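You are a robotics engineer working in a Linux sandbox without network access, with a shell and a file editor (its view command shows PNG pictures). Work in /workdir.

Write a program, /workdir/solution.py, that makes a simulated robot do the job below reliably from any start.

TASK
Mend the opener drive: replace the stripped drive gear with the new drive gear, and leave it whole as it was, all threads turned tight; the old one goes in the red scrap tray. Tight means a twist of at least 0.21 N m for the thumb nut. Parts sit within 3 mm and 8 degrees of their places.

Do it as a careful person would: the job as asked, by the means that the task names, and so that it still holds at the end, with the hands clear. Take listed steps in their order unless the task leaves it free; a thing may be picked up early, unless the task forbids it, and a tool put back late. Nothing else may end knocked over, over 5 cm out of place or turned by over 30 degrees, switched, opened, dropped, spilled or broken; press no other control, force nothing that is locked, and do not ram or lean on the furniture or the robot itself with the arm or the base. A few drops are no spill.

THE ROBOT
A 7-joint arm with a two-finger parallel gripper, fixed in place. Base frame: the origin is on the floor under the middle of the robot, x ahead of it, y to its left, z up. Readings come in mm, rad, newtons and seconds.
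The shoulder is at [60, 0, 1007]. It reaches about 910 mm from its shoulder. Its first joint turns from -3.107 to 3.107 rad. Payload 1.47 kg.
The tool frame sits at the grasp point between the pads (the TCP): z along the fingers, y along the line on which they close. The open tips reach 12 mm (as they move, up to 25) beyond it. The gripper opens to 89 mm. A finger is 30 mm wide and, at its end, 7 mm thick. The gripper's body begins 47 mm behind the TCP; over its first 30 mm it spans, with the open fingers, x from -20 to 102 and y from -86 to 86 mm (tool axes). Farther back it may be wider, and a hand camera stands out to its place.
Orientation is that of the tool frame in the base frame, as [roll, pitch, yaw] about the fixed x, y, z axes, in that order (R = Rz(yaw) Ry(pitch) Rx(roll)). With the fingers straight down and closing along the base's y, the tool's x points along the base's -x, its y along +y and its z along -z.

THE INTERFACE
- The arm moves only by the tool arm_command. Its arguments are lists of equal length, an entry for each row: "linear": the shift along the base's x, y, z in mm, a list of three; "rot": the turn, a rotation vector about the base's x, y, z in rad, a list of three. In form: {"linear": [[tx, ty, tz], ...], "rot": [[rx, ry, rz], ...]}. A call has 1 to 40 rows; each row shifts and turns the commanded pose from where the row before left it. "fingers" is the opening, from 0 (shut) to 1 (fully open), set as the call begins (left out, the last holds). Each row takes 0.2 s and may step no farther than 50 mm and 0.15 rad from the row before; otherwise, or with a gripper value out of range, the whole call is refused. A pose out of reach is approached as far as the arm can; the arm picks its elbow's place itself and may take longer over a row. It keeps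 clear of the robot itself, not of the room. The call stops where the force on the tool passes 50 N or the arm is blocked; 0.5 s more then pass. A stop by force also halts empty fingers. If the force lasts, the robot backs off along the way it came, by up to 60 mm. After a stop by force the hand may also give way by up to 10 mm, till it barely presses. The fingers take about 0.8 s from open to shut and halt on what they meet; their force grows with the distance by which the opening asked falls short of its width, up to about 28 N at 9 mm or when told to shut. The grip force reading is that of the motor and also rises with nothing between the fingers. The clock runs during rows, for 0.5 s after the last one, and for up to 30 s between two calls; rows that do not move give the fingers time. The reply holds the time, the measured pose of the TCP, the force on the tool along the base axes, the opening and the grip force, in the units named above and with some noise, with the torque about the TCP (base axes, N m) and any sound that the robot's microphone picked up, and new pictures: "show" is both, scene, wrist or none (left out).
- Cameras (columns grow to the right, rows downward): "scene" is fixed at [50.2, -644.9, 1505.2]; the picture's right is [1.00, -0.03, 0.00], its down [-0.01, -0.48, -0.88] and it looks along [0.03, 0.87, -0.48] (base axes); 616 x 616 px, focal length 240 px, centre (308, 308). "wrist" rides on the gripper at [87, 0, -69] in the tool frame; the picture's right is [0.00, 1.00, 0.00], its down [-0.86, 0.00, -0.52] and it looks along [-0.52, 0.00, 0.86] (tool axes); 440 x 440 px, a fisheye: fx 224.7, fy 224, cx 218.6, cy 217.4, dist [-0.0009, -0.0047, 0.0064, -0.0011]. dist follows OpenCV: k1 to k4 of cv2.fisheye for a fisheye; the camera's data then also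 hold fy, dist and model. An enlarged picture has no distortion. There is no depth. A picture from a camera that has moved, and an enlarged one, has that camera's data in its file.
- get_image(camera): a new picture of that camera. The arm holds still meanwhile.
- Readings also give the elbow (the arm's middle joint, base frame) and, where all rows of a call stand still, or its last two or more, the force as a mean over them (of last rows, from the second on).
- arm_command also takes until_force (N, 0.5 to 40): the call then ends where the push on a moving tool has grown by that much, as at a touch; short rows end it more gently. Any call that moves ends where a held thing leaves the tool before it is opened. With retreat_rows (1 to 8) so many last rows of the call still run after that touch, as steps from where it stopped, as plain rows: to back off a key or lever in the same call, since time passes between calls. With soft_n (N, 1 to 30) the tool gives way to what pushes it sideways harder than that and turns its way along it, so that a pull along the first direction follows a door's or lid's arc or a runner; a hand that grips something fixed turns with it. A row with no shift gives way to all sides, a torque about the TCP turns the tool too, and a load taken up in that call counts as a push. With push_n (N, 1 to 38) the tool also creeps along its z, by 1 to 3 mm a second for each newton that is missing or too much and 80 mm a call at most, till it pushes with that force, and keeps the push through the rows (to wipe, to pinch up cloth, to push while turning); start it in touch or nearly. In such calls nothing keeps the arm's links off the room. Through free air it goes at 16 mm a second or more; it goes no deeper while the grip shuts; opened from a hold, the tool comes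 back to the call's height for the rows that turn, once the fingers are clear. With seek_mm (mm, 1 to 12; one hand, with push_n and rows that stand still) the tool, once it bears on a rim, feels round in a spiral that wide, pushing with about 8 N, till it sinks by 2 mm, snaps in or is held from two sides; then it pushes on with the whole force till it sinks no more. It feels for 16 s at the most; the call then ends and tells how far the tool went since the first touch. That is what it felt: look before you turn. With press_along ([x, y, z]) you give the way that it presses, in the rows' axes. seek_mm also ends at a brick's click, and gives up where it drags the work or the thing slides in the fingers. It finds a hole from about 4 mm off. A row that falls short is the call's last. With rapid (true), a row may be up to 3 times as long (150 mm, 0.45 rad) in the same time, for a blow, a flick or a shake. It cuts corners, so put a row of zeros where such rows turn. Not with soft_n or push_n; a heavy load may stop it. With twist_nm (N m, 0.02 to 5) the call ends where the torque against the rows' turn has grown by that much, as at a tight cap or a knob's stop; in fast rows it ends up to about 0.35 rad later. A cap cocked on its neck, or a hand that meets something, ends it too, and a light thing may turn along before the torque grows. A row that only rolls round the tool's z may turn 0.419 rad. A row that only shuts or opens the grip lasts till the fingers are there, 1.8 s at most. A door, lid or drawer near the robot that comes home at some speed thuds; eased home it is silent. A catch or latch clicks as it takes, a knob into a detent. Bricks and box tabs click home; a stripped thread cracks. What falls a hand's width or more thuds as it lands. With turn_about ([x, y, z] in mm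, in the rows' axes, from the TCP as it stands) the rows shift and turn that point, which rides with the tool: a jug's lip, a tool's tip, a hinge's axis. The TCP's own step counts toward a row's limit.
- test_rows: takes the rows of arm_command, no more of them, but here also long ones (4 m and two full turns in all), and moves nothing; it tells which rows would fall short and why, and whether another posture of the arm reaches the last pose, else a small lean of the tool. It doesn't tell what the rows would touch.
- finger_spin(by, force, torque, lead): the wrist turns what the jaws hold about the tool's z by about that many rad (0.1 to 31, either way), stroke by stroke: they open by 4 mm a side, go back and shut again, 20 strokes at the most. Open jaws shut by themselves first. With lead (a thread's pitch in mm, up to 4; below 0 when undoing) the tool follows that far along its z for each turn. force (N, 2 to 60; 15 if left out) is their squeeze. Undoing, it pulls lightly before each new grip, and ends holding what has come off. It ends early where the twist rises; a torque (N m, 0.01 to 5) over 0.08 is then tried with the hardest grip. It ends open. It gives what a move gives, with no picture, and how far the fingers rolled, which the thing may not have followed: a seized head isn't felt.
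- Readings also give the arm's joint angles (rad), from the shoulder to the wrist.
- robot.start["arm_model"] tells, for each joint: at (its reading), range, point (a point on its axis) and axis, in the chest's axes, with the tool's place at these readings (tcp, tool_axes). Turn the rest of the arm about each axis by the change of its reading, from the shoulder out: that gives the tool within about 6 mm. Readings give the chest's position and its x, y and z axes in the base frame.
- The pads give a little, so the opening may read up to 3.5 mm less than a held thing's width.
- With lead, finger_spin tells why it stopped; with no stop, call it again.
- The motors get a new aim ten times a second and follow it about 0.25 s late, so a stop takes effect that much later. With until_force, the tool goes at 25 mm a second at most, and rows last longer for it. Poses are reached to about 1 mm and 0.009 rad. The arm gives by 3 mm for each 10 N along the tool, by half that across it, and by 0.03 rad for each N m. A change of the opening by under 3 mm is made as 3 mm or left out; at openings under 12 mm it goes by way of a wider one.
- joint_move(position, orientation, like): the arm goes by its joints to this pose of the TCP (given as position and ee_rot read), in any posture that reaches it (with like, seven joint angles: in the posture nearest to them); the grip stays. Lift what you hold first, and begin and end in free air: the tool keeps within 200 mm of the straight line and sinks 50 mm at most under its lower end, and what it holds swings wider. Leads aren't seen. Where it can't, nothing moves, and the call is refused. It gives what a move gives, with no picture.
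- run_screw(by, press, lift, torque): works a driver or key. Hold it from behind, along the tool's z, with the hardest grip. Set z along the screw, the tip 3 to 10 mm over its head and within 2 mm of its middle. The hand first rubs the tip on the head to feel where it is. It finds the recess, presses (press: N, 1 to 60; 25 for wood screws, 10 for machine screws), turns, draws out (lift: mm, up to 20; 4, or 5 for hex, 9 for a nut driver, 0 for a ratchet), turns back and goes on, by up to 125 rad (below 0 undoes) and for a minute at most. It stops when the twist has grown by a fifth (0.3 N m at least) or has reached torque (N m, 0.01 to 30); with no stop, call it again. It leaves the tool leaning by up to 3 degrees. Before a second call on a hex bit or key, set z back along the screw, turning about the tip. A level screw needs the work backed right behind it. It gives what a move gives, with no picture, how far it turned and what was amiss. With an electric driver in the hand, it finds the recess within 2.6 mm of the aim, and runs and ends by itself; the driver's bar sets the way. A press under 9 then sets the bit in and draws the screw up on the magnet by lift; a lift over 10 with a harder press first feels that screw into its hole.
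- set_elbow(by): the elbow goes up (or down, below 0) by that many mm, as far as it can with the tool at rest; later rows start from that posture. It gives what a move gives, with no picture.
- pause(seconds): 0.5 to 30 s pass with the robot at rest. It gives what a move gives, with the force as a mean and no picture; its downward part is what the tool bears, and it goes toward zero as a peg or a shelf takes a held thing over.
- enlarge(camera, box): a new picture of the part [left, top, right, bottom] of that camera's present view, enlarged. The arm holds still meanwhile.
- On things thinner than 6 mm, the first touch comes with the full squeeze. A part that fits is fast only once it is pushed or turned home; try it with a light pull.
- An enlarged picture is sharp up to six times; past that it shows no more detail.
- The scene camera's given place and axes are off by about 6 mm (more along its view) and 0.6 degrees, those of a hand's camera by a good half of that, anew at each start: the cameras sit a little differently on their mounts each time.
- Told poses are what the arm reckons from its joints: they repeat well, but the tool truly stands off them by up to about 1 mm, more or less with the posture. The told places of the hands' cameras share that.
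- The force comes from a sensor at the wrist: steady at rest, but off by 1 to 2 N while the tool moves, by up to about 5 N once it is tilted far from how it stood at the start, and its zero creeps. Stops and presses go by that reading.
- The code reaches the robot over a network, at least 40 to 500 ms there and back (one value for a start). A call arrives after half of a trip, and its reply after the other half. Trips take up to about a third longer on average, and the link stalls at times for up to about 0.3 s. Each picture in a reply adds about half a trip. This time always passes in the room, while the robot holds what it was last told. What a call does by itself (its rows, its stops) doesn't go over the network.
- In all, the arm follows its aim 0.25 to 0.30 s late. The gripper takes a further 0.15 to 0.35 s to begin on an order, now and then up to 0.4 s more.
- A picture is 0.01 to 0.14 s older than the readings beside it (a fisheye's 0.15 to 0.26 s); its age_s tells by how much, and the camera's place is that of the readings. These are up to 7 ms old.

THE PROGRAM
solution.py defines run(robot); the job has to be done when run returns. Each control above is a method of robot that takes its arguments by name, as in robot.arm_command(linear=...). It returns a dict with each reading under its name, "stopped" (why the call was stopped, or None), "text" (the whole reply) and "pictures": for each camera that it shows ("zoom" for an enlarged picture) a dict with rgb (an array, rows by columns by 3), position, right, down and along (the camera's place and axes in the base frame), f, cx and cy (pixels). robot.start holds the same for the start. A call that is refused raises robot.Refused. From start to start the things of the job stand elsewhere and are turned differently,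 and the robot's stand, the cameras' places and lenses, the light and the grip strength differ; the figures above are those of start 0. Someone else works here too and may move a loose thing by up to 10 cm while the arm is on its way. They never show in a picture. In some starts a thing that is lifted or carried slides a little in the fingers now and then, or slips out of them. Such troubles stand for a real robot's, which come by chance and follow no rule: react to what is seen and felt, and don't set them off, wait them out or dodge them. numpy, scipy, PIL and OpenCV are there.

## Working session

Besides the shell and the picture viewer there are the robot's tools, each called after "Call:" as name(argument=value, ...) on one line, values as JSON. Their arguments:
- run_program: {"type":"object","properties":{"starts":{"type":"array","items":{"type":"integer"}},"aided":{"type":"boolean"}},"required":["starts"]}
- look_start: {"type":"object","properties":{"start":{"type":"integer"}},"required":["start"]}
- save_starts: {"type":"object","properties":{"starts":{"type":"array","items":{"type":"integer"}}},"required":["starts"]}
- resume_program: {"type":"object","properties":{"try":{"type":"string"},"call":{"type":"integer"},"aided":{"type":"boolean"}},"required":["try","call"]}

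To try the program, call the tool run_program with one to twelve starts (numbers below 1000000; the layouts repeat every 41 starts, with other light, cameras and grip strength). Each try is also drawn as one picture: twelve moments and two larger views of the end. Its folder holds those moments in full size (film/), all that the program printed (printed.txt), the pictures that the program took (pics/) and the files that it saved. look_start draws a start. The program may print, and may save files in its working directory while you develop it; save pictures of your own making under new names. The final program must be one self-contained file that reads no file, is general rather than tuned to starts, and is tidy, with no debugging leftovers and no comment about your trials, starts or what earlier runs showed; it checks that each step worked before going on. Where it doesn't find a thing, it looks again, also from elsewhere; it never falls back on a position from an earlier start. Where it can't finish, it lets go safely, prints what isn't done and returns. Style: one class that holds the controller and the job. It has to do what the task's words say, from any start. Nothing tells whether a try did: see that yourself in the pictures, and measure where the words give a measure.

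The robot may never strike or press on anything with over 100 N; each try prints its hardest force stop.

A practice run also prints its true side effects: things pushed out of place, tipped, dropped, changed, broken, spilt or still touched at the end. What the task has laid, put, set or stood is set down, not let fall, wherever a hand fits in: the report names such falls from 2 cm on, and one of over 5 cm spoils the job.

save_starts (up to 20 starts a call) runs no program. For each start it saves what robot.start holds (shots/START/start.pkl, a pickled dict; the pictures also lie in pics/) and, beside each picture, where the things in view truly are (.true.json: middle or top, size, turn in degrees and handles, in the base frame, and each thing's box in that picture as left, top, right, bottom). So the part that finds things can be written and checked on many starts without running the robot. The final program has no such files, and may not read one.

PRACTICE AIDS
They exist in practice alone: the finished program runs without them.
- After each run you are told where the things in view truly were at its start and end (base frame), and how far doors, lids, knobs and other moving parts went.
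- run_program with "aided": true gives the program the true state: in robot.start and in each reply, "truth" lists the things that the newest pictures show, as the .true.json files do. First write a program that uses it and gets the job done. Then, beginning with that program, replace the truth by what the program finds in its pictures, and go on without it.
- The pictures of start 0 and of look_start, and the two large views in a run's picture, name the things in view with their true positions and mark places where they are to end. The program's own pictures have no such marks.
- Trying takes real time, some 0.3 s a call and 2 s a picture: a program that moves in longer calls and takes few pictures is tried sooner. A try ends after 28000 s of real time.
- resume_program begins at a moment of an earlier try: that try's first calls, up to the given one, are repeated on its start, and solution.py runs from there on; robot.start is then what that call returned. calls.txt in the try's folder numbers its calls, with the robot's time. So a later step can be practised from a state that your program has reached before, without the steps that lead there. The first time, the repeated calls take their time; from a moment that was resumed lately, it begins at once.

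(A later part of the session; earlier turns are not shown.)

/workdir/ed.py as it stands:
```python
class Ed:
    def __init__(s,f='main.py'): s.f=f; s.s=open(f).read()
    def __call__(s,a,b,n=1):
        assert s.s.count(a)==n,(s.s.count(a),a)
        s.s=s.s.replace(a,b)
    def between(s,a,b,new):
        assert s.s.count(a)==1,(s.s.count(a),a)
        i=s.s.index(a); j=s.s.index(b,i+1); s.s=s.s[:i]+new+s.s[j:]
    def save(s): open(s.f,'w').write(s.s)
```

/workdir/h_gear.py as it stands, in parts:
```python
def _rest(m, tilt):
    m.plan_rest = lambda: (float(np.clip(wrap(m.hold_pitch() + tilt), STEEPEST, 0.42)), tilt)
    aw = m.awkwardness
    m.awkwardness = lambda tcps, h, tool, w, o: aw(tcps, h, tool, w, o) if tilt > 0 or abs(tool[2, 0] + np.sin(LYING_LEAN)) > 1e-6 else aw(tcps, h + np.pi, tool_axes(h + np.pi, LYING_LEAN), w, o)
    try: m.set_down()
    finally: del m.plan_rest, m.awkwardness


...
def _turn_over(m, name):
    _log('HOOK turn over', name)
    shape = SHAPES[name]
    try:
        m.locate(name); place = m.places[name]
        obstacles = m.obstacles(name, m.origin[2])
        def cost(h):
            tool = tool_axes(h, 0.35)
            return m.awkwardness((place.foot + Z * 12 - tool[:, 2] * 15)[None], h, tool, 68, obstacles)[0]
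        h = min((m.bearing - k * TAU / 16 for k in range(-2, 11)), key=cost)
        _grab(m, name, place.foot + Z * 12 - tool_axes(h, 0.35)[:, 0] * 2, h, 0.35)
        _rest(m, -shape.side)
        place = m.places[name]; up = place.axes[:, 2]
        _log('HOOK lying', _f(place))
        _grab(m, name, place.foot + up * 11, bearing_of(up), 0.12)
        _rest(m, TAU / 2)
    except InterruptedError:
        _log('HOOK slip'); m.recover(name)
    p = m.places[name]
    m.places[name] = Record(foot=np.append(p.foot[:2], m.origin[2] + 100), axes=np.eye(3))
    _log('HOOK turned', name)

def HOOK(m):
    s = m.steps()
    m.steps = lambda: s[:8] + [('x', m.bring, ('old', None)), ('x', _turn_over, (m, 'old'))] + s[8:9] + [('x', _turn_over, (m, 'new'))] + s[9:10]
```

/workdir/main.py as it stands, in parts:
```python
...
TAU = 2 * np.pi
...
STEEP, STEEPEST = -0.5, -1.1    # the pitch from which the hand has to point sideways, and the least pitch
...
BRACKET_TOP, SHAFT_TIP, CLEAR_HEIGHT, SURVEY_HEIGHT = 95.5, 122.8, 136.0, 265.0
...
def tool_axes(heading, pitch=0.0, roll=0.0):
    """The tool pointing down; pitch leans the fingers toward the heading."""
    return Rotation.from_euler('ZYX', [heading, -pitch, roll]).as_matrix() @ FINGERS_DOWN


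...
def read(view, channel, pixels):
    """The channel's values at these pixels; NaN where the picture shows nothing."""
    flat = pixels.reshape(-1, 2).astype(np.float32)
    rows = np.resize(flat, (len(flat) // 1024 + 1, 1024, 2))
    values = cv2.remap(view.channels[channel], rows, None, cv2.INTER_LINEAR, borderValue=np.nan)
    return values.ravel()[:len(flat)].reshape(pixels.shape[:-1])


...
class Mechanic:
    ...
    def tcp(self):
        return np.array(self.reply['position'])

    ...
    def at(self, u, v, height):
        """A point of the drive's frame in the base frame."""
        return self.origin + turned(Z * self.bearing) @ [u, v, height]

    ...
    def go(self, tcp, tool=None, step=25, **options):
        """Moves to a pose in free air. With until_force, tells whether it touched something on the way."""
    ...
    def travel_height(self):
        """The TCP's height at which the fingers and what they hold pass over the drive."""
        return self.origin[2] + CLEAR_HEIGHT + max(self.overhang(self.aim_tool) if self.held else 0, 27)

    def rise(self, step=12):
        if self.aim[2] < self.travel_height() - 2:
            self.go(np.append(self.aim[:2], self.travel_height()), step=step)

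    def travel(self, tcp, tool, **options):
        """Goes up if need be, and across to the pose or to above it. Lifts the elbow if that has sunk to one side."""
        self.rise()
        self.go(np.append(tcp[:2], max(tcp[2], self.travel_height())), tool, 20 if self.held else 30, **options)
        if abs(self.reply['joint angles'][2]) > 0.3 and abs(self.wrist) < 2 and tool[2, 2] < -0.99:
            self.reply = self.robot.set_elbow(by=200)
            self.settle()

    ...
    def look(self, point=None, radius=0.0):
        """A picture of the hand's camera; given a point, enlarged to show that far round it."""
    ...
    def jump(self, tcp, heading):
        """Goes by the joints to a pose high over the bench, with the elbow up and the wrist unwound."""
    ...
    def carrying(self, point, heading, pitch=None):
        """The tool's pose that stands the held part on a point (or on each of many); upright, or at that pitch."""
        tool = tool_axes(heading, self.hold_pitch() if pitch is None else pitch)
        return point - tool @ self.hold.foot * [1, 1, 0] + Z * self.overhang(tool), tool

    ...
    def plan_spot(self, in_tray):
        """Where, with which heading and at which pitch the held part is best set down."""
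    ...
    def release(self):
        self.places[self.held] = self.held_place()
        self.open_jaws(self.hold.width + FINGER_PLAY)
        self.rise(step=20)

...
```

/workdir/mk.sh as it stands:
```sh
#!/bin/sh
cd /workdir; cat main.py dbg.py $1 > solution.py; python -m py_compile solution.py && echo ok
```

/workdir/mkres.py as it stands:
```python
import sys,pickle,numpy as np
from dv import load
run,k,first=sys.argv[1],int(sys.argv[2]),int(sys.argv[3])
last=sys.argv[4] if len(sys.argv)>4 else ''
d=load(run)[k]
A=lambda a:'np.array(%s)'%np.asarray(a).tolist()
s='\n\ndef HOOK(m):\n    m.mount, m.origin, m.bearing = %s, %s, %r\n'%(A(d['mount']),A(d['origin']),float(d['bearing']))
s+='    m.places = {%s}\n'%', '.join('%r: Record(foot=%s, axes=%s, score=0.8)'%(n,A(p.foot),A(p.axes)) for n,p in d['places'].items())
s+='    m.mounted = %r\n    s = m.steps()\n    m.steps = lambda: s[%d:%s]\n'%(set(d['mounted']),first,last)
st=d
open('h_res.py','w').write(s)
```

```bash
cd /workdir && python - <<'EOF'
from ed import Ed
rep=Ed()
rep('''        """Goes up if need be, and across to the pose or to above it. Lifts the elbow if that has sunk to one side."""
        self.rise()
        self.go(np.append(tcp[:2], max(tcp[2], self.travel_height())), tool, 20 if self.held else 30, **options)
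        if abs(''','''        """Goes up if need be, and across to the pose or to above it. Unwinds the arm if its posture is in the way,
        and lifts the elbow if that has sunk to one side."""
        self.rise()
        goal, step = np.append(tcp[:2], max(tcp[2], self.travel_height())), 20 if self.held else 30
        self.go(goal, tool, step, **options)
        if 'out of reach' in self.reply['text']:
            self.go(np.append(self.aim[:2], self.origin[2] + SURVEY_HEIGHT))
            self.jump(self.at(0, -60, SURVEY_HEIGHT + 20), self.bearing)
            self.go(goal, tool, step, **options)
        if abs(''')
rep.save()
EOF
awk 'length>120' main.py; awk '/HOOK slip/{f=1} f' runs/036_start138/log.txt | grep -E "view|call" | cut -c1-120 | head -14; sed -n 325,336p runs/036_start138/calls.txt | cut -c1-100
```

```text
> recover (old)  t531 call 320
  > locate (old) {'fallen': True} t536 call 322
    > sight (old, [ 666.22 -171.78  801.4 ], 110, (0, 30, 65, 100))  t542 call 326
      * view 36
      > inspect (old, P([ 633.72 -201.78  740.61] yaw 0.0 tilt 0.0 sc 0.93))  t543 call 328
        * view 37
> bring (old, scrap)  t543 call 329
  > locate (old) {'fallen': True} t543 call 329
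    > sight (old, [ 634.5  -203.19  840.61], 110, (0, 30, 65, 100))  t546 call 331
      * view 38
      > inspect (old, P([ 634.5  -203.19  740.61] yaw 0.0 tilt 0.0 sc 0.96))  t547 call 333
        * view 39
  > pick (old)  t547 call 334
    > approach (old)  t547 call 334
325 540.4 s arm_command
326 541.5 s set_elbow
327 542.7 s pause
328 542.9 s enlarge
329 543.3 s enlarge
330 544.7 s arm_command
331 545.7 s set_elbow
332 547.0 s pause
333 547.2 s enlarge
334 547.6 s enlarge
335 550.9 s arm_command
336 551.8 s arm_command
```

```bash
cd /workdir && python mkres.py 036_start138 39 8 10 && ./mk.sh h_res.py
```

```text
ok
```

Call:
resume_program(try="036_start138", call=334, aided=true)

```text
start 138: the program ran to its end; ended at 560 s after 5 calls; force stops 0; side effects: none; picture: runs/037_start138/film.png
truly, at the start (base frame, mm): new drive gear middle [539.0, -145.0, 758.0], turned 8.0 degrees; shaft bracket middle [650.0, -40.0, 830.0], turned -90.0 degrees; limit gear middle [650.0, -40.0, 844.0], turned -90.0 degrees; thumb nut middle [650.0, -40.0, 858.0], turned -90.0 degrees; stripped drive gear middle [650.0, -40.0, 804.0], turned -90.0 degrees; scrap top [627.0, 168.0, 744.0], turned -98.0 degrees
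truly, at the end (base frame, mm): new drive gear middle [539.0, -145.0, 758.0], turned 8.0 degrees; bronze bushing middle [653.0, -223.0, 747.0], turned -97.0 degrees; shaft bracket middle [526.0, -18.0, 745.0], turned -90.0 degrees; limit gear middle [591.0, -223.0, 748.0], turned -90.0 degrees; thumb nut middle [526.0, 87.0, 746.0], turned 110.0 degrees; stripped drive gear middle [634.0, -203.0, 759.0], turned -131.0 degrees; scrap top [627.0, 168.0, 744.0], turned -98.0 degrees; leaflet middle [870.0, 20.0, 873.0], turned -105.0 degrees; red scrap tray middle [627.0, 168.0, 755.0], turned -98.0 degrees
Traceback (most recent call last):
  File "solution.py", line 1488, in run
    m.mend()
    ~~~~~~^^
  File "solution.py", line 1396, in mend
    action(*arguments)
    ~~~~~~^^^^^^^^^^^^
  File "solution.py", line 1455, in f
    try: r = g(self, *a, **kw)
             ~^^^^^^^^^^^^^^^^
  File "solution.py", line 1348, in bring
    self.locate(name, fallen=True)
    ~~~~~~~~~~~^^^^^^^^^^^^^^^^^^^
  File "solution.py", line 1455, in f
    try: r = g(self, *a, **kw)
             ~^^^^^^^^^^^^^^^^
  File "solution.py", line 888, in locate
    if self.sight(name, foot, 150 if name == 'tray' else 110, heights):
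       ~~~~~~~~~~^^^^^^^^^^^^^^^^^^^^^^^^^^^^^^^^^^^^^^^^^^^^^^^^^^^^^
  File "solution.py", line 1455, in f
    try: r = g(self, *a, **kw)
             ~^^^^^^^^^^^^^^^^
  File "solution.py", line 850, in sight
    view = self.look(centre, half) if half < 200 else self.look()
           ~~~~~~~~~^^^^^^^^^^^^^^
  File "solution.py", line 1475, in _look2
    v = _look(self, *a, **kw); v.k = len(_D)
  File "solution.py", line 719, in look
    camera = remount(Record(lens=start['pictures']['wrist'], tool=start_tool), self.mount)
                                 ~~~~~~~~~~~~~~~~~^^^^^^^^^
KeyError: 'wrist'
Traceback (most recent call last):
  File "solution.py", line 1488, in run
    m.mend()
    ~~~~~~^^
  File "solution.py", line 1396, in mend
    action(*arguments)
    ~~~~~~^^^^^^^^^^^^
  File "solution.py", line 1455, in f
    try: r = g(self, *a, **kw)
             ~^^^^^^^^^^^^^^^^
  File "solution.py", line 1348, in bring
    self.locate(name, fallen=True)
    ~~~~~~~~~~~^^^^^^^^^^^^^^^^^^^
  File "solution.py", line 1455, in f
    try: r = g(self, *a, **kw)
             ~^^^^^^^^^^^^^^^^
  File "solution.py", line 888, in locate
    if self.sight(name, foot, 150 if name == 'tray' else 110, heights):
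       ~~~~~~~~~~^^^^^^^^^^^^^^^^^^^^^^^^^^^^^^^^^^^^^^^^^^^^^^^^^^^^^
  File "solution.py", line 1455, in f
    try: r = g(self, *a, **kw)
             ~^^^^^^^^^^^^^^^^
  File "solution.py", line 850, in sight
    view = self.look(centre, half) if half < 200 else self.look()
           ~~~~~~~~~^^^^^^^^^^^^^^
  File "solution.py", line 1475, in _look2
    v = _look(self, *a, **kw); v.k = len(_D)
  File "solution.py", line 719, in look
    camera = remount(Record(lens=start['pictures']['wrist'], tool=start_tool), self.mount)
                                 ~~~~~~~~~~~~~~~~~^^^^^^^^^
KeyError: 'wrist'

END t 559.9 calls 5 views 0
```

```bash
cd /workdir && sed -i "s|def HOOK(m):\\\\n    m.mount|def HOOK(m):\\\\n    m.robot.start = m.robot.get_image(camera=\"wrist\")\\\\n    m.mount|" mkres.py && python mkres.py 036_start138 39 8 10 && head -5 h_res.py | cut -c1-100 && ./mk.sh h_res.py
```

```text
def HOOK(m):
    m.robot.start = m.robot.get_image(camera="wrist")
    m.mount, m.origin, m.bearing = np.array([3.6853323687824124, 0.303839804819267, -5.8915308121265
ok
```

Call:
resume_program(try="036_start138", call=334, aided=true)

```text
start 138: the program ran to its end; ended at 560 s after 6 calls; force stops 0; side effects: none; picture: runs/038_start138/film.png
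truly, at the start (base frame, mm): new drive gear middle [539.0, -145.0, 758.0], turned 8.0 degrees; shaft bracket middle [650.0, -40.0, 830.0], turned -90.0 degrees; limit gear middle [650.0, -40.0, 844.0], turned -90.0 degrees; thumb nut middle [650.0, -40.0, 858.0], turned -90.0 degrees; stripped drive gear middle [650.0, -40.0, 804.0], turned -90.0 degrees; scrap top [627.0, 168.0, 744.0], turned -98.0 degrees
truly, at the end (base frame, mm): new drive gear middle [539.0, -145.0, 758.0], turned 8.0 degrees; bronze bushing middle [653.0, -223.0, 747.0], turned -97.0 degrees; shaft bracket middle [526.0, -18.0, 745.0], turned -90.0 degrees; limit gear middle [591.0, -223.0, 748.0], turned -90.0 degrees; thumb nut middle [526.0, 87.0, 746.0], turned 110.0 degrees; stripped drive gear middle [634.0, -203.0, 759.0], turned -131.0 degrees; scrap top [627.0, 168.0, 744.0], turned -98.0 degrees; leaflet middle [870.0, 20.0, 873.0], turned -105.0 degrees; red scrap tray middle [627.0, 168.0, 755.0], turned -98.0 degrees
Traceback (most recent call last):
  File "solution.py", line 1488, in run
    m.mend()
    ~~~~~~^^
  File "solution.py", line 1396, in mend
    action(*arguments)
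    ~~~~~~^^^^^^^^^^^^
  File "solution.py", line 1455, in f
    try: r = g(self, *a, **kw)
             ~^^^^^^^^^^^^^^^^
  File "solution.py", line 1348, in bring
    self.locate(name, fallen=True)
    ~~~~~~~~~~~^^^^^^^^^^^^^^^^^^^
  File "solution.py", line 1455, in f
    try: r = g(self, *a, **kw)
             ~^^^^^^^^^^^^^^^^
  File "solution.py", line 888, in locate
    if self.sight(name, foot, 150 if name == 'tray' else 110, heights):
       ~~~~~~~~~~^^^^^^^^^^^^^^^^^^^^^^^^^^^^^^^^^^^^^^^^^^^^^^^^^^^^^
  File "solution.py", line 1455, in f
    try: r = g(self, *a, **kw)
             ~^^^^^^^^^^^^^^^^
  File "solution.py", line 850, in sight
    view = self.look(centre, half) if half < 200 else self.look()
           ~~~~~~~~~^^^^^^^^^^^^^^
  File "solution.py", line 1475, in _look2
    v = _look(self, *a, **kw); v.k = len(_D)
  File "solution.py", line 718, in look
    start_tool = Rotation.from_euler('xyz', start['ee_rot']).as_matrix()
                                            ~~~~~^^^^^^^^^^
KeyError: 'ee_rot'
Traceback (most recent call last):
  File "solution.py", line 1488, in run
    m.mend()
    ~~~~~~^^
  File "solution.py", line 1396, in mend
    action(*arguments)
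    ~~~~~~^^^^^^^^^^^^
  File "solution.py", line 1455, in f
    try: r = g(self, *a, **kw)
             ~^^^^^^^^^^^^^^^^
  File "solution.py", line 1348, in bring
    self.locate(name, fallen=True)
    ~~~~~~~~~~~^^^^^^^^^^^^^^^^^^^
  File "solution.py", line 1455, in f
    try: r = g(self, *a, **kw)
             ~^^^^^^^^^^^^^^^^
  File "solution.py", line 888, in locate
    if self.sight(name, foot, 150 if name == 'tray' else 110, heights):
       ~~~~~~~~~~^^^^^^^^^^^^^^^^^^^^^^^^^^^^^^^^^^^^^^^^^^^^^^^^^^^^^
  File "solution.py", line 1455, in f
    try: r = g(self, *a, **kw)
             ~^^^^^^^^^^^^^^^^
  File "solution.py", line 850, in sight
    view = self.look(centre, half) if half < 200 else self.look()
           ~~~~~~~~~^^^^^^^^^^^^^^
  File "solution.py", line 1475, in _look2
    v = _look(self, *a, **kw); v.k = len(_D)
  File "solution.py", line 718, in look
    start_tool = Rotation.from_euler('xyz', start['ee_rot']).as_matrix()
                                            ~~~~~^^^^^^^^^^
KeyError: 'ee_rot'

END t 559.7 calls 6 views 0
```

```bash
cd /workdir && sed -i "s|m.robot.start = m.robot.get_image(camera=\"wrist\")|m.robot.start = dict(m.robot.start, pictures=m.robot.get_image(camera=\"wrist\")[\"pictures\"])|" mkres.py && python mkres.py 036_start138 39 8 10 && head -4 h_res.py | cut -c1-130 && ./mk.sh h_res.py
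```

```text
def HOOK(m):
    m.robot.start = dict(m.robot.start, pictures=m.robot.get_image(camera="wrist")["pictures"])
ok
```

Call:
resume_program(try="036_start138", call=334, aided=true)

```text
start 138: the program ran to its end; ended at 655 s after 61 calls; force stops 0; side effects: none; picture: runs/039_start138/film.png
truly, at the start (base frame, mm): new drive gear middle [539.0, -145.0, 758.0], turned 8.0 degrees; shaft bracket middle [650.0, -40.0, 830.0], turned -90.0 degrees; limit gear middle [650.0, -40.0, 844.0], turned -90.0 degrees; thumb nut middle [650.0, -40.0, 858.0], turned -90.0 degrees; stripped drive gear middle [650.0, -40.0, 804.0], turned -90.0 degrees; scrap top [627.0, 168.0, 744.0], turned -98.0 degrees
truly, at the end (base frame, mm): 
The drive is mended and the stripped gear is in the scrap tray.
END t 654.9 calls 61 views 15
```

```bash
cd /workdir && grep -vE "~ |\* view|> " runs/039_start138/log.txt | cut -c1-190 | head -60
```

```text
      < inspect P([ 634.3  -202.13  777.19] yaw -1.5 tilt 177.4 sc 0.79) ERR [-0.36  0.41  0.2 ] yaw -50.5 tilt 177.4 vs 177 cpu 0.3
    < sight True ERR [-0.36  0.41  0.2 ] yaw -50.5 tilt 177.4 vs 177 cpu 0.4
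  < locate None  cpu 0.4
      < plan_grasp (3.15, 0.35, 0.00, 0.00)  cpu 0.1
      < inspect P([ 634.24 -201.87  777.24] yaw -1.6 tilt 177.2 sc 0.89) ERR [-0.47  0.62  0.26] yaw -50.6 tilt 177.2 vs 177 cpu 0.3
    < approach (3.15, 0.35, 0.00, 0.00)  cpu 0.4
  < pick True  cpu 0.4
  < measure_hold True ERR [0.88 1.   1.53] yaw -50.1 tilt 177.6 vs 178 hold P([ 3.96 -0.64  0.68] yaw 2.5 tilt 17.6 sc -1.00) pitch -2.834 cpu 0.1
        < plan_rest (0.31, 3.14)  cpu 0.0
      < plan_spot ([624.9  175.7  744.61], -1.57, 0.31)  cpu 0.0
        < inspect None TRUE [526.0, -18.0, 745.0] tilt 0 cpu 0.2
      < notice_moves False  cpu 0.8
      < plan_rest (0.31, 3.14)  cpu 0.0
    < set_down False  cpu 0.9
      < sight True ERR [-2.1   2.7   0.61] yaw -1.8 tilt 0.0 vs 0 cpu 0.2
    < locate None  cpu 0.2
      < inspect P([626.   172.75 776.63] yaw -4.9 tilt 179.9 sc 0.96) ERR [-0.01 -1.29 -3.37] yaw 40.1 tilt 179.9 vs 179 cpu 0.3
    < sight True ERR [-0.01 -1.29 -3.37] yaw 40.1 tilt 179.9 vs 179 cpu 0.3
  < scrap True  cpu 1.4
< bring None  cpu 2.4
      < inspect P([ 539.18 -144.4   741.03] yaw 7.8 tilt 0.0 sc 1.03) ERR [0.18 0.6  1.03] yaw -0.2 tilt 0.0 vs 0 cpu 0.3
    < sight True ERR [0.18 0.6  1.03] yaw -0.2 tilt 0.0 vs 0 cpu 0.4
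  < locate None  cpu 0.4
      < plan_grasp (-1.57, 0.00, 0.00, 0.00)  cpu 0.3
      < inspect P([ 539.09 -144.24  741.17] yaw 7.8 tilt 0.0 sc 1.04) ERR [0.09 0.76 1.17] yaw -0.2 tilt 0.0 vs 0 cpu 0.3
    < approach (-1.57, 0.00, 0.00, 0.00)  cpu 0.6
  < pick True  cpu 0.6
  < measure_hold True ERR [ -0.08   1.19 137.68] yaw -0.2 tilt 0.2 vs 0 hold P([ 0.36 -0.13 47.63] yaw 82.7 tilt 179.8 sc -1.00) pitch -0.000 cpu 0.1
    < measure_hold True ERR [110.45 106.25 137.34] yaw 82.4 tilt 0.3 vs 0 hold P([-0.13 -0.12 47.57] yaw 82.7 tilt 180.0 sc -1.00) pitch -0.001 cpu 0.1
    < slide_on True  cpu 0.0
    < on_shaft P([650.11 -38.75 787.35] yaw -89.6 tilt 0.2 sc 0.78) ERR [111.13 106.19  47.35] yaw 82.4 tilt 0.2 vs 0 cpu 0.1
  < put_on True  cpu 0.3
< bring None  cpu 1.5
< withdraw None  cpu 0.0
```

View /workdir/runs/039_start138/film.png

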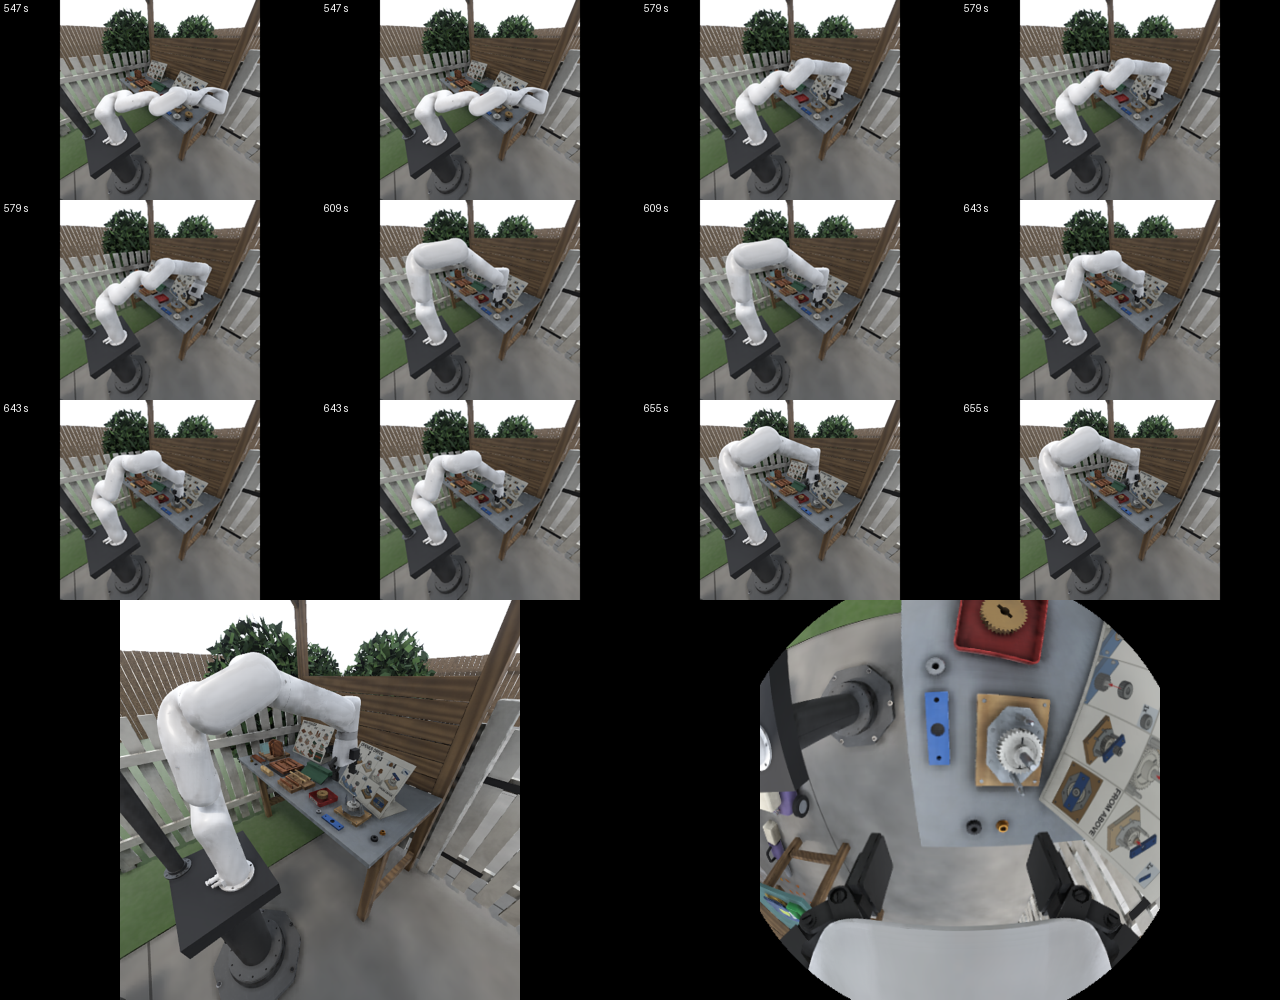

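```bash
cd /workdir && python - <<'EOF'
s=open('h_gear.py').read()
s=s.replace('''        _rest(m, TAU / 2)
''','''        m.plan_rest = lambda: (STEEPEST, TAU / 2)
        foot, h, p = m.plan_spot(False); del m.plan_rest
        m.travel(*m.carrying(foot, h, STEEP)); m.travel(*m.carrying(foot, h, p)); m.go(*m.carrying(foot + Z * 50, h, p), step=15)
        m.look()
        m.go(*m.carrying(foot + Z * 3, h, p), step=5, until_force=4)
        m.look()
        m.release(); m.travel(m.aim, tool_axes(m.heading))
''')
s=s[:s.index('    m.steps = lambda')]+'''    m.steps = lambda: s[:3] + [('x', _turn_over, (m, 'new')), ('y', m.bring, ('new', None)), ('z', m.locate, ('new',))]
'''
open('h_gear.py','w').write(s)
EOF
./mk.sh h_gear.py
```

```text
ok
```

Call:
run_program(starts=[138,139,140,141], aided=true)

```text
start 138: the program ran to its end; ended at 290 s after 190 calls; force stops 0; side effects: none; picture: runs/040_start138/film.png
truly, at the start (base frame, mm): new drive gear middle [539.0, -145.0, 758.0], turned 8.0 degrees; shaft bracket middle [650.0, -40.0, 830.0], turned -90.0 degrees; limit gear middle [650.0, -40.0, 844.0], turned -90.0 degrees; thumb nut middle [650.0, -40.0, 858.0], turned -90.0 degrees; stripped drive gear middle [650.0, -40.0, 804.0], turned -90.0 degrees; scrap top [627.0, 168.0, 744.0], turned -98.0 degrees
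truly, at the end (base frame, mm): new drive gear middle [525.0, 65.0, 774.0], turned 155.0 degrees; shaft bracket middle [650.0, -40.0, 830.0], turned -90.0 degrees; limit gear middle [650.0, -40.0, 844.0], turned -90.0 degrees; thumb nut middle [650.0, -40.0, 858.0], turned -90.0 degrees; stripped drive gear middle [650.0, -40.0, 804.0], turned -90.0 degrees; scrap top [627.0, 168.0, 744.0], turned -98.0 degrees; red scrap tray middle [627.0, 168.0, 755.0], turned -98.0 degrees; leaflet middle [870.0, 20.0, 873.0], turned -105.0 degrees
Stopped: the new drive gear was not found. Not done: y, z.
END t 289.4 calls 190 views 75

start 139: the program ran to its end; ended at 139 s after 91 calls; force stops 0; side effects: none; picture: runs/040_start139/film.png
truly, at the start (base frame, mm): new drive gear middle [456.0, 223.0, 758.0], turned 157.0 degrees; shaft bracket middle [382.0, 396.0, 830.0], turned -45.0 degrees; limit gear middle [382.0, 396.0, 844.0], turned -45.0 degrees; thumb nut middle [382.0, 396.0, 858.0], turned -45.0 degrees; stripped drive gear middle [382.0, 396.0, 804.0], turned -45.0 degrees; scrap top [250.0, 504.0, 744.0], turned -34.0 degrees; red scrap tray middle [250.0, 504.0, 755.0], turned -34.0 degrees
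truly, at the end (base frame, mm): new drive gear middle [265.0, 338.0, 758.0], turned -113.0 degrees; shaft bracket middle [382.0, 396.0, 830.0], turned -45.0 degrees; limit gear middle [382.0, 396.0, 844.0], turned -45.0 degrees; thumb nut middle [382.0, 396.0, 858.0], turned -45.0 degrees; stripped drive gear middle [382.0, 396.0, 804.0], turned -45.0 degrees; scrap top [250.0, 504.0, 744.0], turned -34.0 degrees; red scrap tray middle [250.0, 504.0, 755.0], turned -34.0 degrees
The drive is mended and the stripped gear is in the scrap tray.
END t 138.6 calls 91 views 26

start 140: the program ran to its end; ended at 157 s after 91 calls; force stops 0; side effects: none; picture: runs/040_start140/film.png
truly, at the start (base frame, mm): new drive gear middle [483.0, 555.0, 758.0], turned -137.0 degrees; shaft bracket middle [417.0, 431.0, 830.0], turned -45.0 degrees; limit gear middle [417.0, 431.0, 844.0], turned -45.0 degrees; thumb nut middle [417.0, 431.0, 858.0], turned -45.0 degrees; stripped drive gear middle [417.0, 431.0, 804.0], turned -45.0 degrees; scrap top [314.0, 598.0, 744.0], turned -14.0 degrees; seed fence middle [6.0, 678.0, 763.0], turned -45.0 degrees; seed fence middle [36.0, 708.0, 763.0], turned -45.0 degrees; feeder perch middle [69.0, 741.0, 771.0], turned -45.0 degrees; feeder perch middle [99.0, 771.0, 771.0], turned -45.0 degrees
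truly, at the end (base frame, mm): new drive gear middle [301.0, 374.0, 758.0], turned 75.0 degrees; shaft bracket middle [417.0, 431.0, 830.0], turned -45.0 degrees; limit gear middle [417.0, 431.0, 844.0], turned -45.0 degrees; thumb nut middle [417.0, 431.0, 858.0], turned -45.0 degrees; stripped drive gear middle [417.0, 431.0, 804.0], turned -45.0 degrees; scrap top [314.0, 598.0, 744.0], turned -14.0 degrees; red scrap tray middle [314.0, 598.0, 755.0], turned -14.0 degrees
The drive is mended and the stripped gear is in the scrap tray.
END t 157.2 calls 91 views 26

start 141: the program ran to its end; ended at 251 s after 168 calls; force stops 0; side effects: none; picture: runs/040_start141/film.png
truly, at the start (base frame, mm): new drive gear middle [558.0, -92.0, 758.0], turned -54.0 degrees; shaft bracket middle [600.0, 60.0, 830.0], turned -90.0 degrees; limit gear middle [600.0, 60.0, 844.0], turned -90.0 degrees; thumb nut middle [600.0, 60.0, 858.0], turned -90.0 degrees; stripped drive gear middle [600.0, 60.0, 804.0], turned -90.0 degrees; scrap top [578.0, 289.0, 744.0], turned -111.0 degrees; red scrap tray middle [578.0, 289.0, 755.0], turned -111.0 degrees; seed fence middle [484.0, 525.0, 763.0], turned -90.0 degrees; feeder perch middle [573.0, 525.0, 771.0], turned -90.0 degrees; seed fence middle [526.0, 525.0, 763.0], turned -90.0 degrees
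truly, at the end (base frame, mm): new drive gear middle [623.0, -109.0, 774.0], turned -45.0 degrees; shaft bracket middle [600.0, 60.0, 830.0], turned -90.0 degrees; limit gear middle [600.0, 60.0, 844.0], turned -90.0 degrees; thumb nut middle [600.0, 60.0, 858.0], turned -90.0 degrees; stripped drive gear middle [600.0, 60.0, 804.0], turned -90.0 degrees; scrap top [578.0, 289.0, 744.0], turned -111.0 degrees; red scrap tray middle [578.0, 289.0, 755.0], turned -111.0 degrees
Stopped: the new drive gear was not found. Not done: y, z.
END t 251.2 calls 168 views 46
```

```bash
cd /workdir && ls && wc -l main.py && for s in 138 139 140 141; do echo "== $s"; grep -E "HOOK|inspect|not " runs/040_start$s/log.txt | head -30; done
```

```text
__pycache__
a.png
aided.py
an.py
b.png
cal.pkl
common.py
dbg.py
dv.py
e1.py
e2.py
e3.py
e4.py
e5.py
e6.py
ed.py
h_check.py
h_drop.py
h_flip.py
h_gear.py
h_place.py
h_res.py
ik.py
m.py
main.py
main_v1.py
main_v2.py
main_v3.py
main_v4.py
main_v5.py
main_v6.py
main_v7.py
main_v8.py
main_v9.py
mech.py
mk.sh
mkres.py
mounts.pkl
ortho.py
pics
runs
sd.sh
shots
show.py
sk.sh
solution.py
start0
t1.py
t10.py
t11.py
t2.py
t3.py
t4.py
t5.py
t6.py
t7.py
t8.py
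t9.py
tab.py
u1.py
u2.py
u3.py
u4.py
u5.py
v1.py
views.pkl
vis.py
w1.py
w2.py
w3.py
w4.py
w5.py
w6.py
x1.py
x2.py
x3.py
x4.py
x5.py
x6.py
x7.py
x8.py
y1.py
y10.py
y11.py
y2.py
y3.py
y4.py
y5.py
y6.py
y7.py
y8.py
y9.py
1409 main.py
== 138
    > inspect (new, P([ 539.4  -146.7   740.92] yaw 0.0 tilt 0.0 sc 0.98))  t51 call 38
    < inspect P([ 538.72 -144.96  741.  ] yaw 7.6 tilt 0.0 sc 1.04) ERR [-0.28  0.04  1.  ] yaw -0.4 tilt 0.0 vs 0 cpu 0.3
HOOK turn over new
    > inspect (new, P([ 538.72 -144.96  740.92] yaw 0.0 tilt 0.0 sc 1.00))  t64 call 47
    < inspect P([ 538.94 -144.66  741.25] yaw 7.6 tilt 0.0 sc 1.04) ERR [-0.05  0.34  1.25] yaw -0.4 tilt 0.0 vs 0 cpu 0.3
HOOK lying P([ 650.84 -204.3   774.9 ] yaw 157.6 tilt 90.0 sc 0.00)
HOOK turned new
      > inspect (new, P([511.94  13.64 740.92] yaw 0.0 tilt 0.0 sc 0.87))  t149 call 89
      < inspect P([512.58  12.88 776.92] yaw -4.0 tilt 180.0 sc 0.94) ERR [-0.42 -0.12  0.92] yaw 17.0 tilt 180.0 vs 180 cpu 0.3
      > inspect (new, P([512.58  12.88 776.92] yaw -4.0 tilt 180.0 sc 0.94))  t153 call 92
      < inspect P([512.45  13.1  776.92] yaw -4.0 tilt 180.0 sc 0.96) ERR [-0.55  0.1   0.92] yaw 17.0 tilt 180.0 vs 180 cpu 0.3
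      > inspect (new, P([517.63  35.12 774.9 ] yaw -22.1 tilt 90.0 sc 0.00))  t195 call 115
      < inspect None TRUE [525.0, 65.0, 774.0] tilt 90 cpu 0.3
      > inspect (new, P([545.13  65.12 740.92] yaw 0.0 tilt 0.0 sc 0.49))  t202 call 121
      < inspect None TRUE [525.0, 65.0, 774.0] tilt 90 cpu 0.4
      > inspect (new, P([547.63  65.12 740.92] yaw 0.0 tilt 0.0 sc 0.41))  t202 call 122
      < inspect None TRUE [525.0, 65.0, 774.0] tilt 90 cpu 0.4
      > inspect (new, P([ 848.   -312.7   740.92] yaw 0.0 tilt 0.0 sc 0.60))  t212 call 127
      < inspect None TRUE [525.0, 65.0, 774.0] tilt 90 cpu 0.4
      > inspect (new, P([515.5   47.3  740.92] yaw 0.0 tilt 0.0 sc 0.53))  t212 call 128
      < inspect None TRUE [525.0, 65.0, 774.0] tilt 90 cpu 0.4
      > inspect (new, P([ 848.   -312.7   740.92] yaw 0.0 tilt 0.0 sc 0.48))  t212 call 129
      < inspect None TRUE [525.0, 65.0, 774.0] tilt 90 cpu 0.3
      > inspect (new, P([ 745.5  -142.7   740.92] yaw 0.0 tilt 0.0 sc 0.48))  t212 call 130
      < inspect None TRUE [525.0, 65.0, 774.0] tilt 90 cpu 0.4
      > inspect (new, P([830.5   -2.7  740.92] yaw 0.0 tilt 0.0 sc 0.47))  t212 call 131
      < inspect None TRUE [525.0, 65.0, 774.0] tilt 90 cpu 0.4
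      > inspect (new, P([762.9  -64.5  740.92] yaw 0.0 tilt 0.0 sc 0.49))  t223 call 135
      < inspect None TRUE [525.0, 65.0, 774.0] tilt 90 cpu 0.4
      > inspect (new, P([762.9  -67.   740.92] yaw 0.0 tilt 0.0 sc 0.47))  t223 call 136
== 139
    > inspect (new, P([457.1  223.7  739.98] yaw 0.0 tilt 0.0 sc 0.99))  t52 call 39
    < inspect P([455.59 222.84 740.06] yaw 156.7 tilt 0.0 sc 0.94) ERR [-0.41 -0.16  0.06] yaw -0.3 tilt 0.0 vs 0 cpu 0.3
HOOK turn over new
    > inspect (new, P([455.59 222.84 739.98] yaw 0.0 tilt 0.0 sc 1.00))  t68 call 50
    < inspect P([456.08 223.15 740.07] yaw 156.7 tilt 0.0 sc 1.04) ERR [0.08 0.15 0.07] yaw -0.3 tilt 0.0 vs 0 cpu 0.4
HOOK slip
      > inspect (new, P([488.58 278.15 739.98] yaw 0.0 tilt 0.0 sc 0.98))  t92 call 62
      < inspect P([487.74 279.35 740.22] yaw 156.5 tilt 0.0 sc 1.04) ERR [-0.26  0.35  0.22] yaw -0.5 tilt 0.0 vs 0 cpu 0.4
HOOK turned new
      > inspect (new, P([487.74 279.35 739.98] yaw 0.0 tilt 0.0 sc 1.00))  t96 call 66
      < inspect P([487.71 279.18 740.2 ] yaw 156.5 tilt 0.0 sc 1.04) ERR [-0.29  0.18  0.2 ] yaw -0.5 tilt 0.0 vs 0 cpu 0.4
      > inspect (new, P([487.71 279.18 740.2 ] yaw -23.5 tilt 0.0 sc 1.04))  t102 call 69
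      < inspect P([487.79 279.18 740.41] yaw -23.5 tilt 0.0 sc 1.03) ERR [-0.21  0.18  0.41] yaw -0.5 tilt 0.0 vs 0 cpu 0.4
    > inspect (new, P([264.42 338.15 739.98] yaw 0.0 tilt 0.0 sc 1.00))  t135 call 88
    < inspect P([264.73 337.83 740.22] yaw 66.7 tilt 0.0 sc 1.04) ERR [-0.27 -0.18  0.22] yaw -0.3 tilt 0.0 vs 0 cpu 0.4
== 140
    > inspect (new, P([485.4  556.3  740.05] yaw 0.0 tilt 0.0 sc 0.93))  t57 call 39
    < inspect P([484.43 555.73 740.35] yaw 42.0 tilt 0.0 sc 0.89) ERR [1.43 0.73 0.35] yaw -1.0 tilt 0.0 vs 0 cpu 0.3
HOOK turn over new
    > inspect (new, P([484.43 553.23 740.05] yaw 0.0 tilt 0.0 sc 0.96))  t77 call 50
    < inspect P([483.32 554.46 740.4 ] yaw 42.1 tilt 0.0 sc 1.04) ERR [ 0.32 -0.54  0.4 ] yaw -0.9 tilt 0.0 vs 0 cpu 0.4
HOOK slip
      > inspect (new, P([495.41 571.93 740.05] yaw 0.0 tilt 0.0 sc 0.97))  t102 call 63
      < inspect P([496.79 572.78 740.43] yaw 41.1 tilt 0.0 sc 1.04) ERR [ 0.79 -0.21  0.43] yaw -0.9 tilt 0.0 vs 0 cpu 0.3
HOOK turned new
      > inspect (new, P([496.79 572.78 740.05] yaw 0.0 tilt 0.0 sc 0.99))  t106 call 67
      < inspect P([496.65 572.63 740.41] yaw 41.1 tilt 0.0 sc 1.04) ERR [ 0.65 -0.37  0.41] yaw -0.9 tilt 0.0 vs 0 cpu 0.3
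      > inspect (new, P([496.65 572.63 740.41] yaw 41.1 tilt 0.0 sc 1.04))  t116 call 70
      < inspect P([496.57 572.64 740.65] yaw 41.1 tilt 0.0 sc 1.02) ERR [ 0.57 -0.37  0.65] yaw -0.9 tilt 0.0 vs 0 cpu 0.3
    > inspect (new, P([299.93 373.68 740.05] yaw 0.0 tilt 0.0 sc 0.98))  t154 call 89
    < inspect P([301.22 373.46 740.39] yaw 74.1 tilt 0.0 sc 1.04) ERR [ 0.22 -0.54  0.39] yaw -0.9 tilt 0.0 vs 0 cpu 0.3
== 141
    > inspect (new, P([556.7  -92.   740.07] yaw 0.0 tilt 0.0 sc 0.98))  t43 call 38
    < inspect P([556.76 -91.68 740.3 ] yaw 125.3 tilt 0.0 sc 0.89) ERR [-1.24  0.32  0.3 ] yaw -0.7 tilt 0.0 vs 0 cpu 0.3
HOOK turn over new
    > inspect (new, P([556.76 -91.68 740.07] yaw 0.0 tilt 0.0 sc 1.00))  t59 call 50
    < inspect P([557.2  -91.62 740.18] yaw 125.3 tilt 0.0 sc 1.04) ERR [-0.8   0.38  0.18] yaw -0.7 tilt 0.0 vs 0 cpu 0.3
HOOK lying P([ 600.68 -104.68  773.97] yaw 157.7 tilt 90.0 sc 0.00)
HOOK turned new
      > inspect (new, P([ 597.04 -149.17  740.07] yaw 0.0 tilt 0.0 sc 0.85))  t132 call 91
      < inspect P([ 597.56 -151.23  776.07] yaw -4.3 tilt 180.0 sc 0.93) ERR [-0.44  0.77  0.07] yaw 84.7 tilt 180.0 vs 180 cpu 0.3
      > inspect (new, P([ 597.56 -151.23  776.07] yaw -4.3 tilt 180.0 sc 0.93))  t136 call 95
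      < inspect P([ 597.52 -151.63  776.08] yaw -4.3 tilt 180.0 sc 0.92) ERR [-0.48  0.37  0.08] yaw 84.7 tilt 180.0 vs 180 cpu 0.3
      > inspect (new, P([ 602.19 -134.05  774.07] yaw -44.7 tilt 90.0 sc 0.00))  t181 call 121
      < inspect None TRUE [623.0, -109.0, 774.0] tilt 90 cpu 0.3
      > inspect (new, P([ 792.1  -198.8   740.07] yaw 0.0 tilt 0.0 sc 0.48))  t200 call 131
      < inspect None TRUE [623.0, -109.0, 774.0] tilt 90 cpu 0.4
      > inspect (new, P([832.1  -63.8  740.07] yaw 0.0 tilt 0.0 sc 0.42))  t200 call 132
      < inspect None TRUE [623.0, -109.0, 774.0] tilt 90 cpu 0.4
      > inspect (new, P([832.2  -66.4  740.07] yaw 0.0 tilt 0.0 sc 0.46))  t227 call 147
      < inspect None TRUE [623.0, -109.0, 774.0] tilt 90 cpu 0.3
      > inspect (new, P([919.7   78.6  740.07] yaw 0.0 tilt 0.0 sc 0.43))  t227 call 148
      < inspect None TRUE [623.0, -109.0, 774.0] tilt 90 cpu 0.3
      > inspect (new, P([834.7  -63.9  740.07] yaw 0.0 tilt 0.0 sc 0.42))  t227 call 149
      < inspect None TRUE [623.0, -109.0, 774.0] tilt 90 cpu 0.3
      > inspect (new, P([849.7    8.6  740.07] yaw 0.0 tilt 0.0 sc 0.41))  t227 call 150
      < inspect None TRUE [623.0, -109.0, 774.0] tilt 90 cpu 0.3
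      > inspect (new, P([664.1  375.7  740.07] yaw 0.0 tilt 0.0 sc 0.53))  t235 call 155
      < inspect None TRUE [623.0, -109.0, 774.0] tilt 90 cpu 0.4
      > inspect (new, P([426.6  128.2  740.07] yaw 0.0 tilt 0.0 sc 0.45))  t235 call 156
      < inspect None TRUE [623.0, -109.0, 774.0] tilt 90 cpu 0.3
      > inspect (new, P([ 764.8  -291.9   740.07] yaw 0.0 tilt 0.0 sc 0.42))  t241 call 161
```

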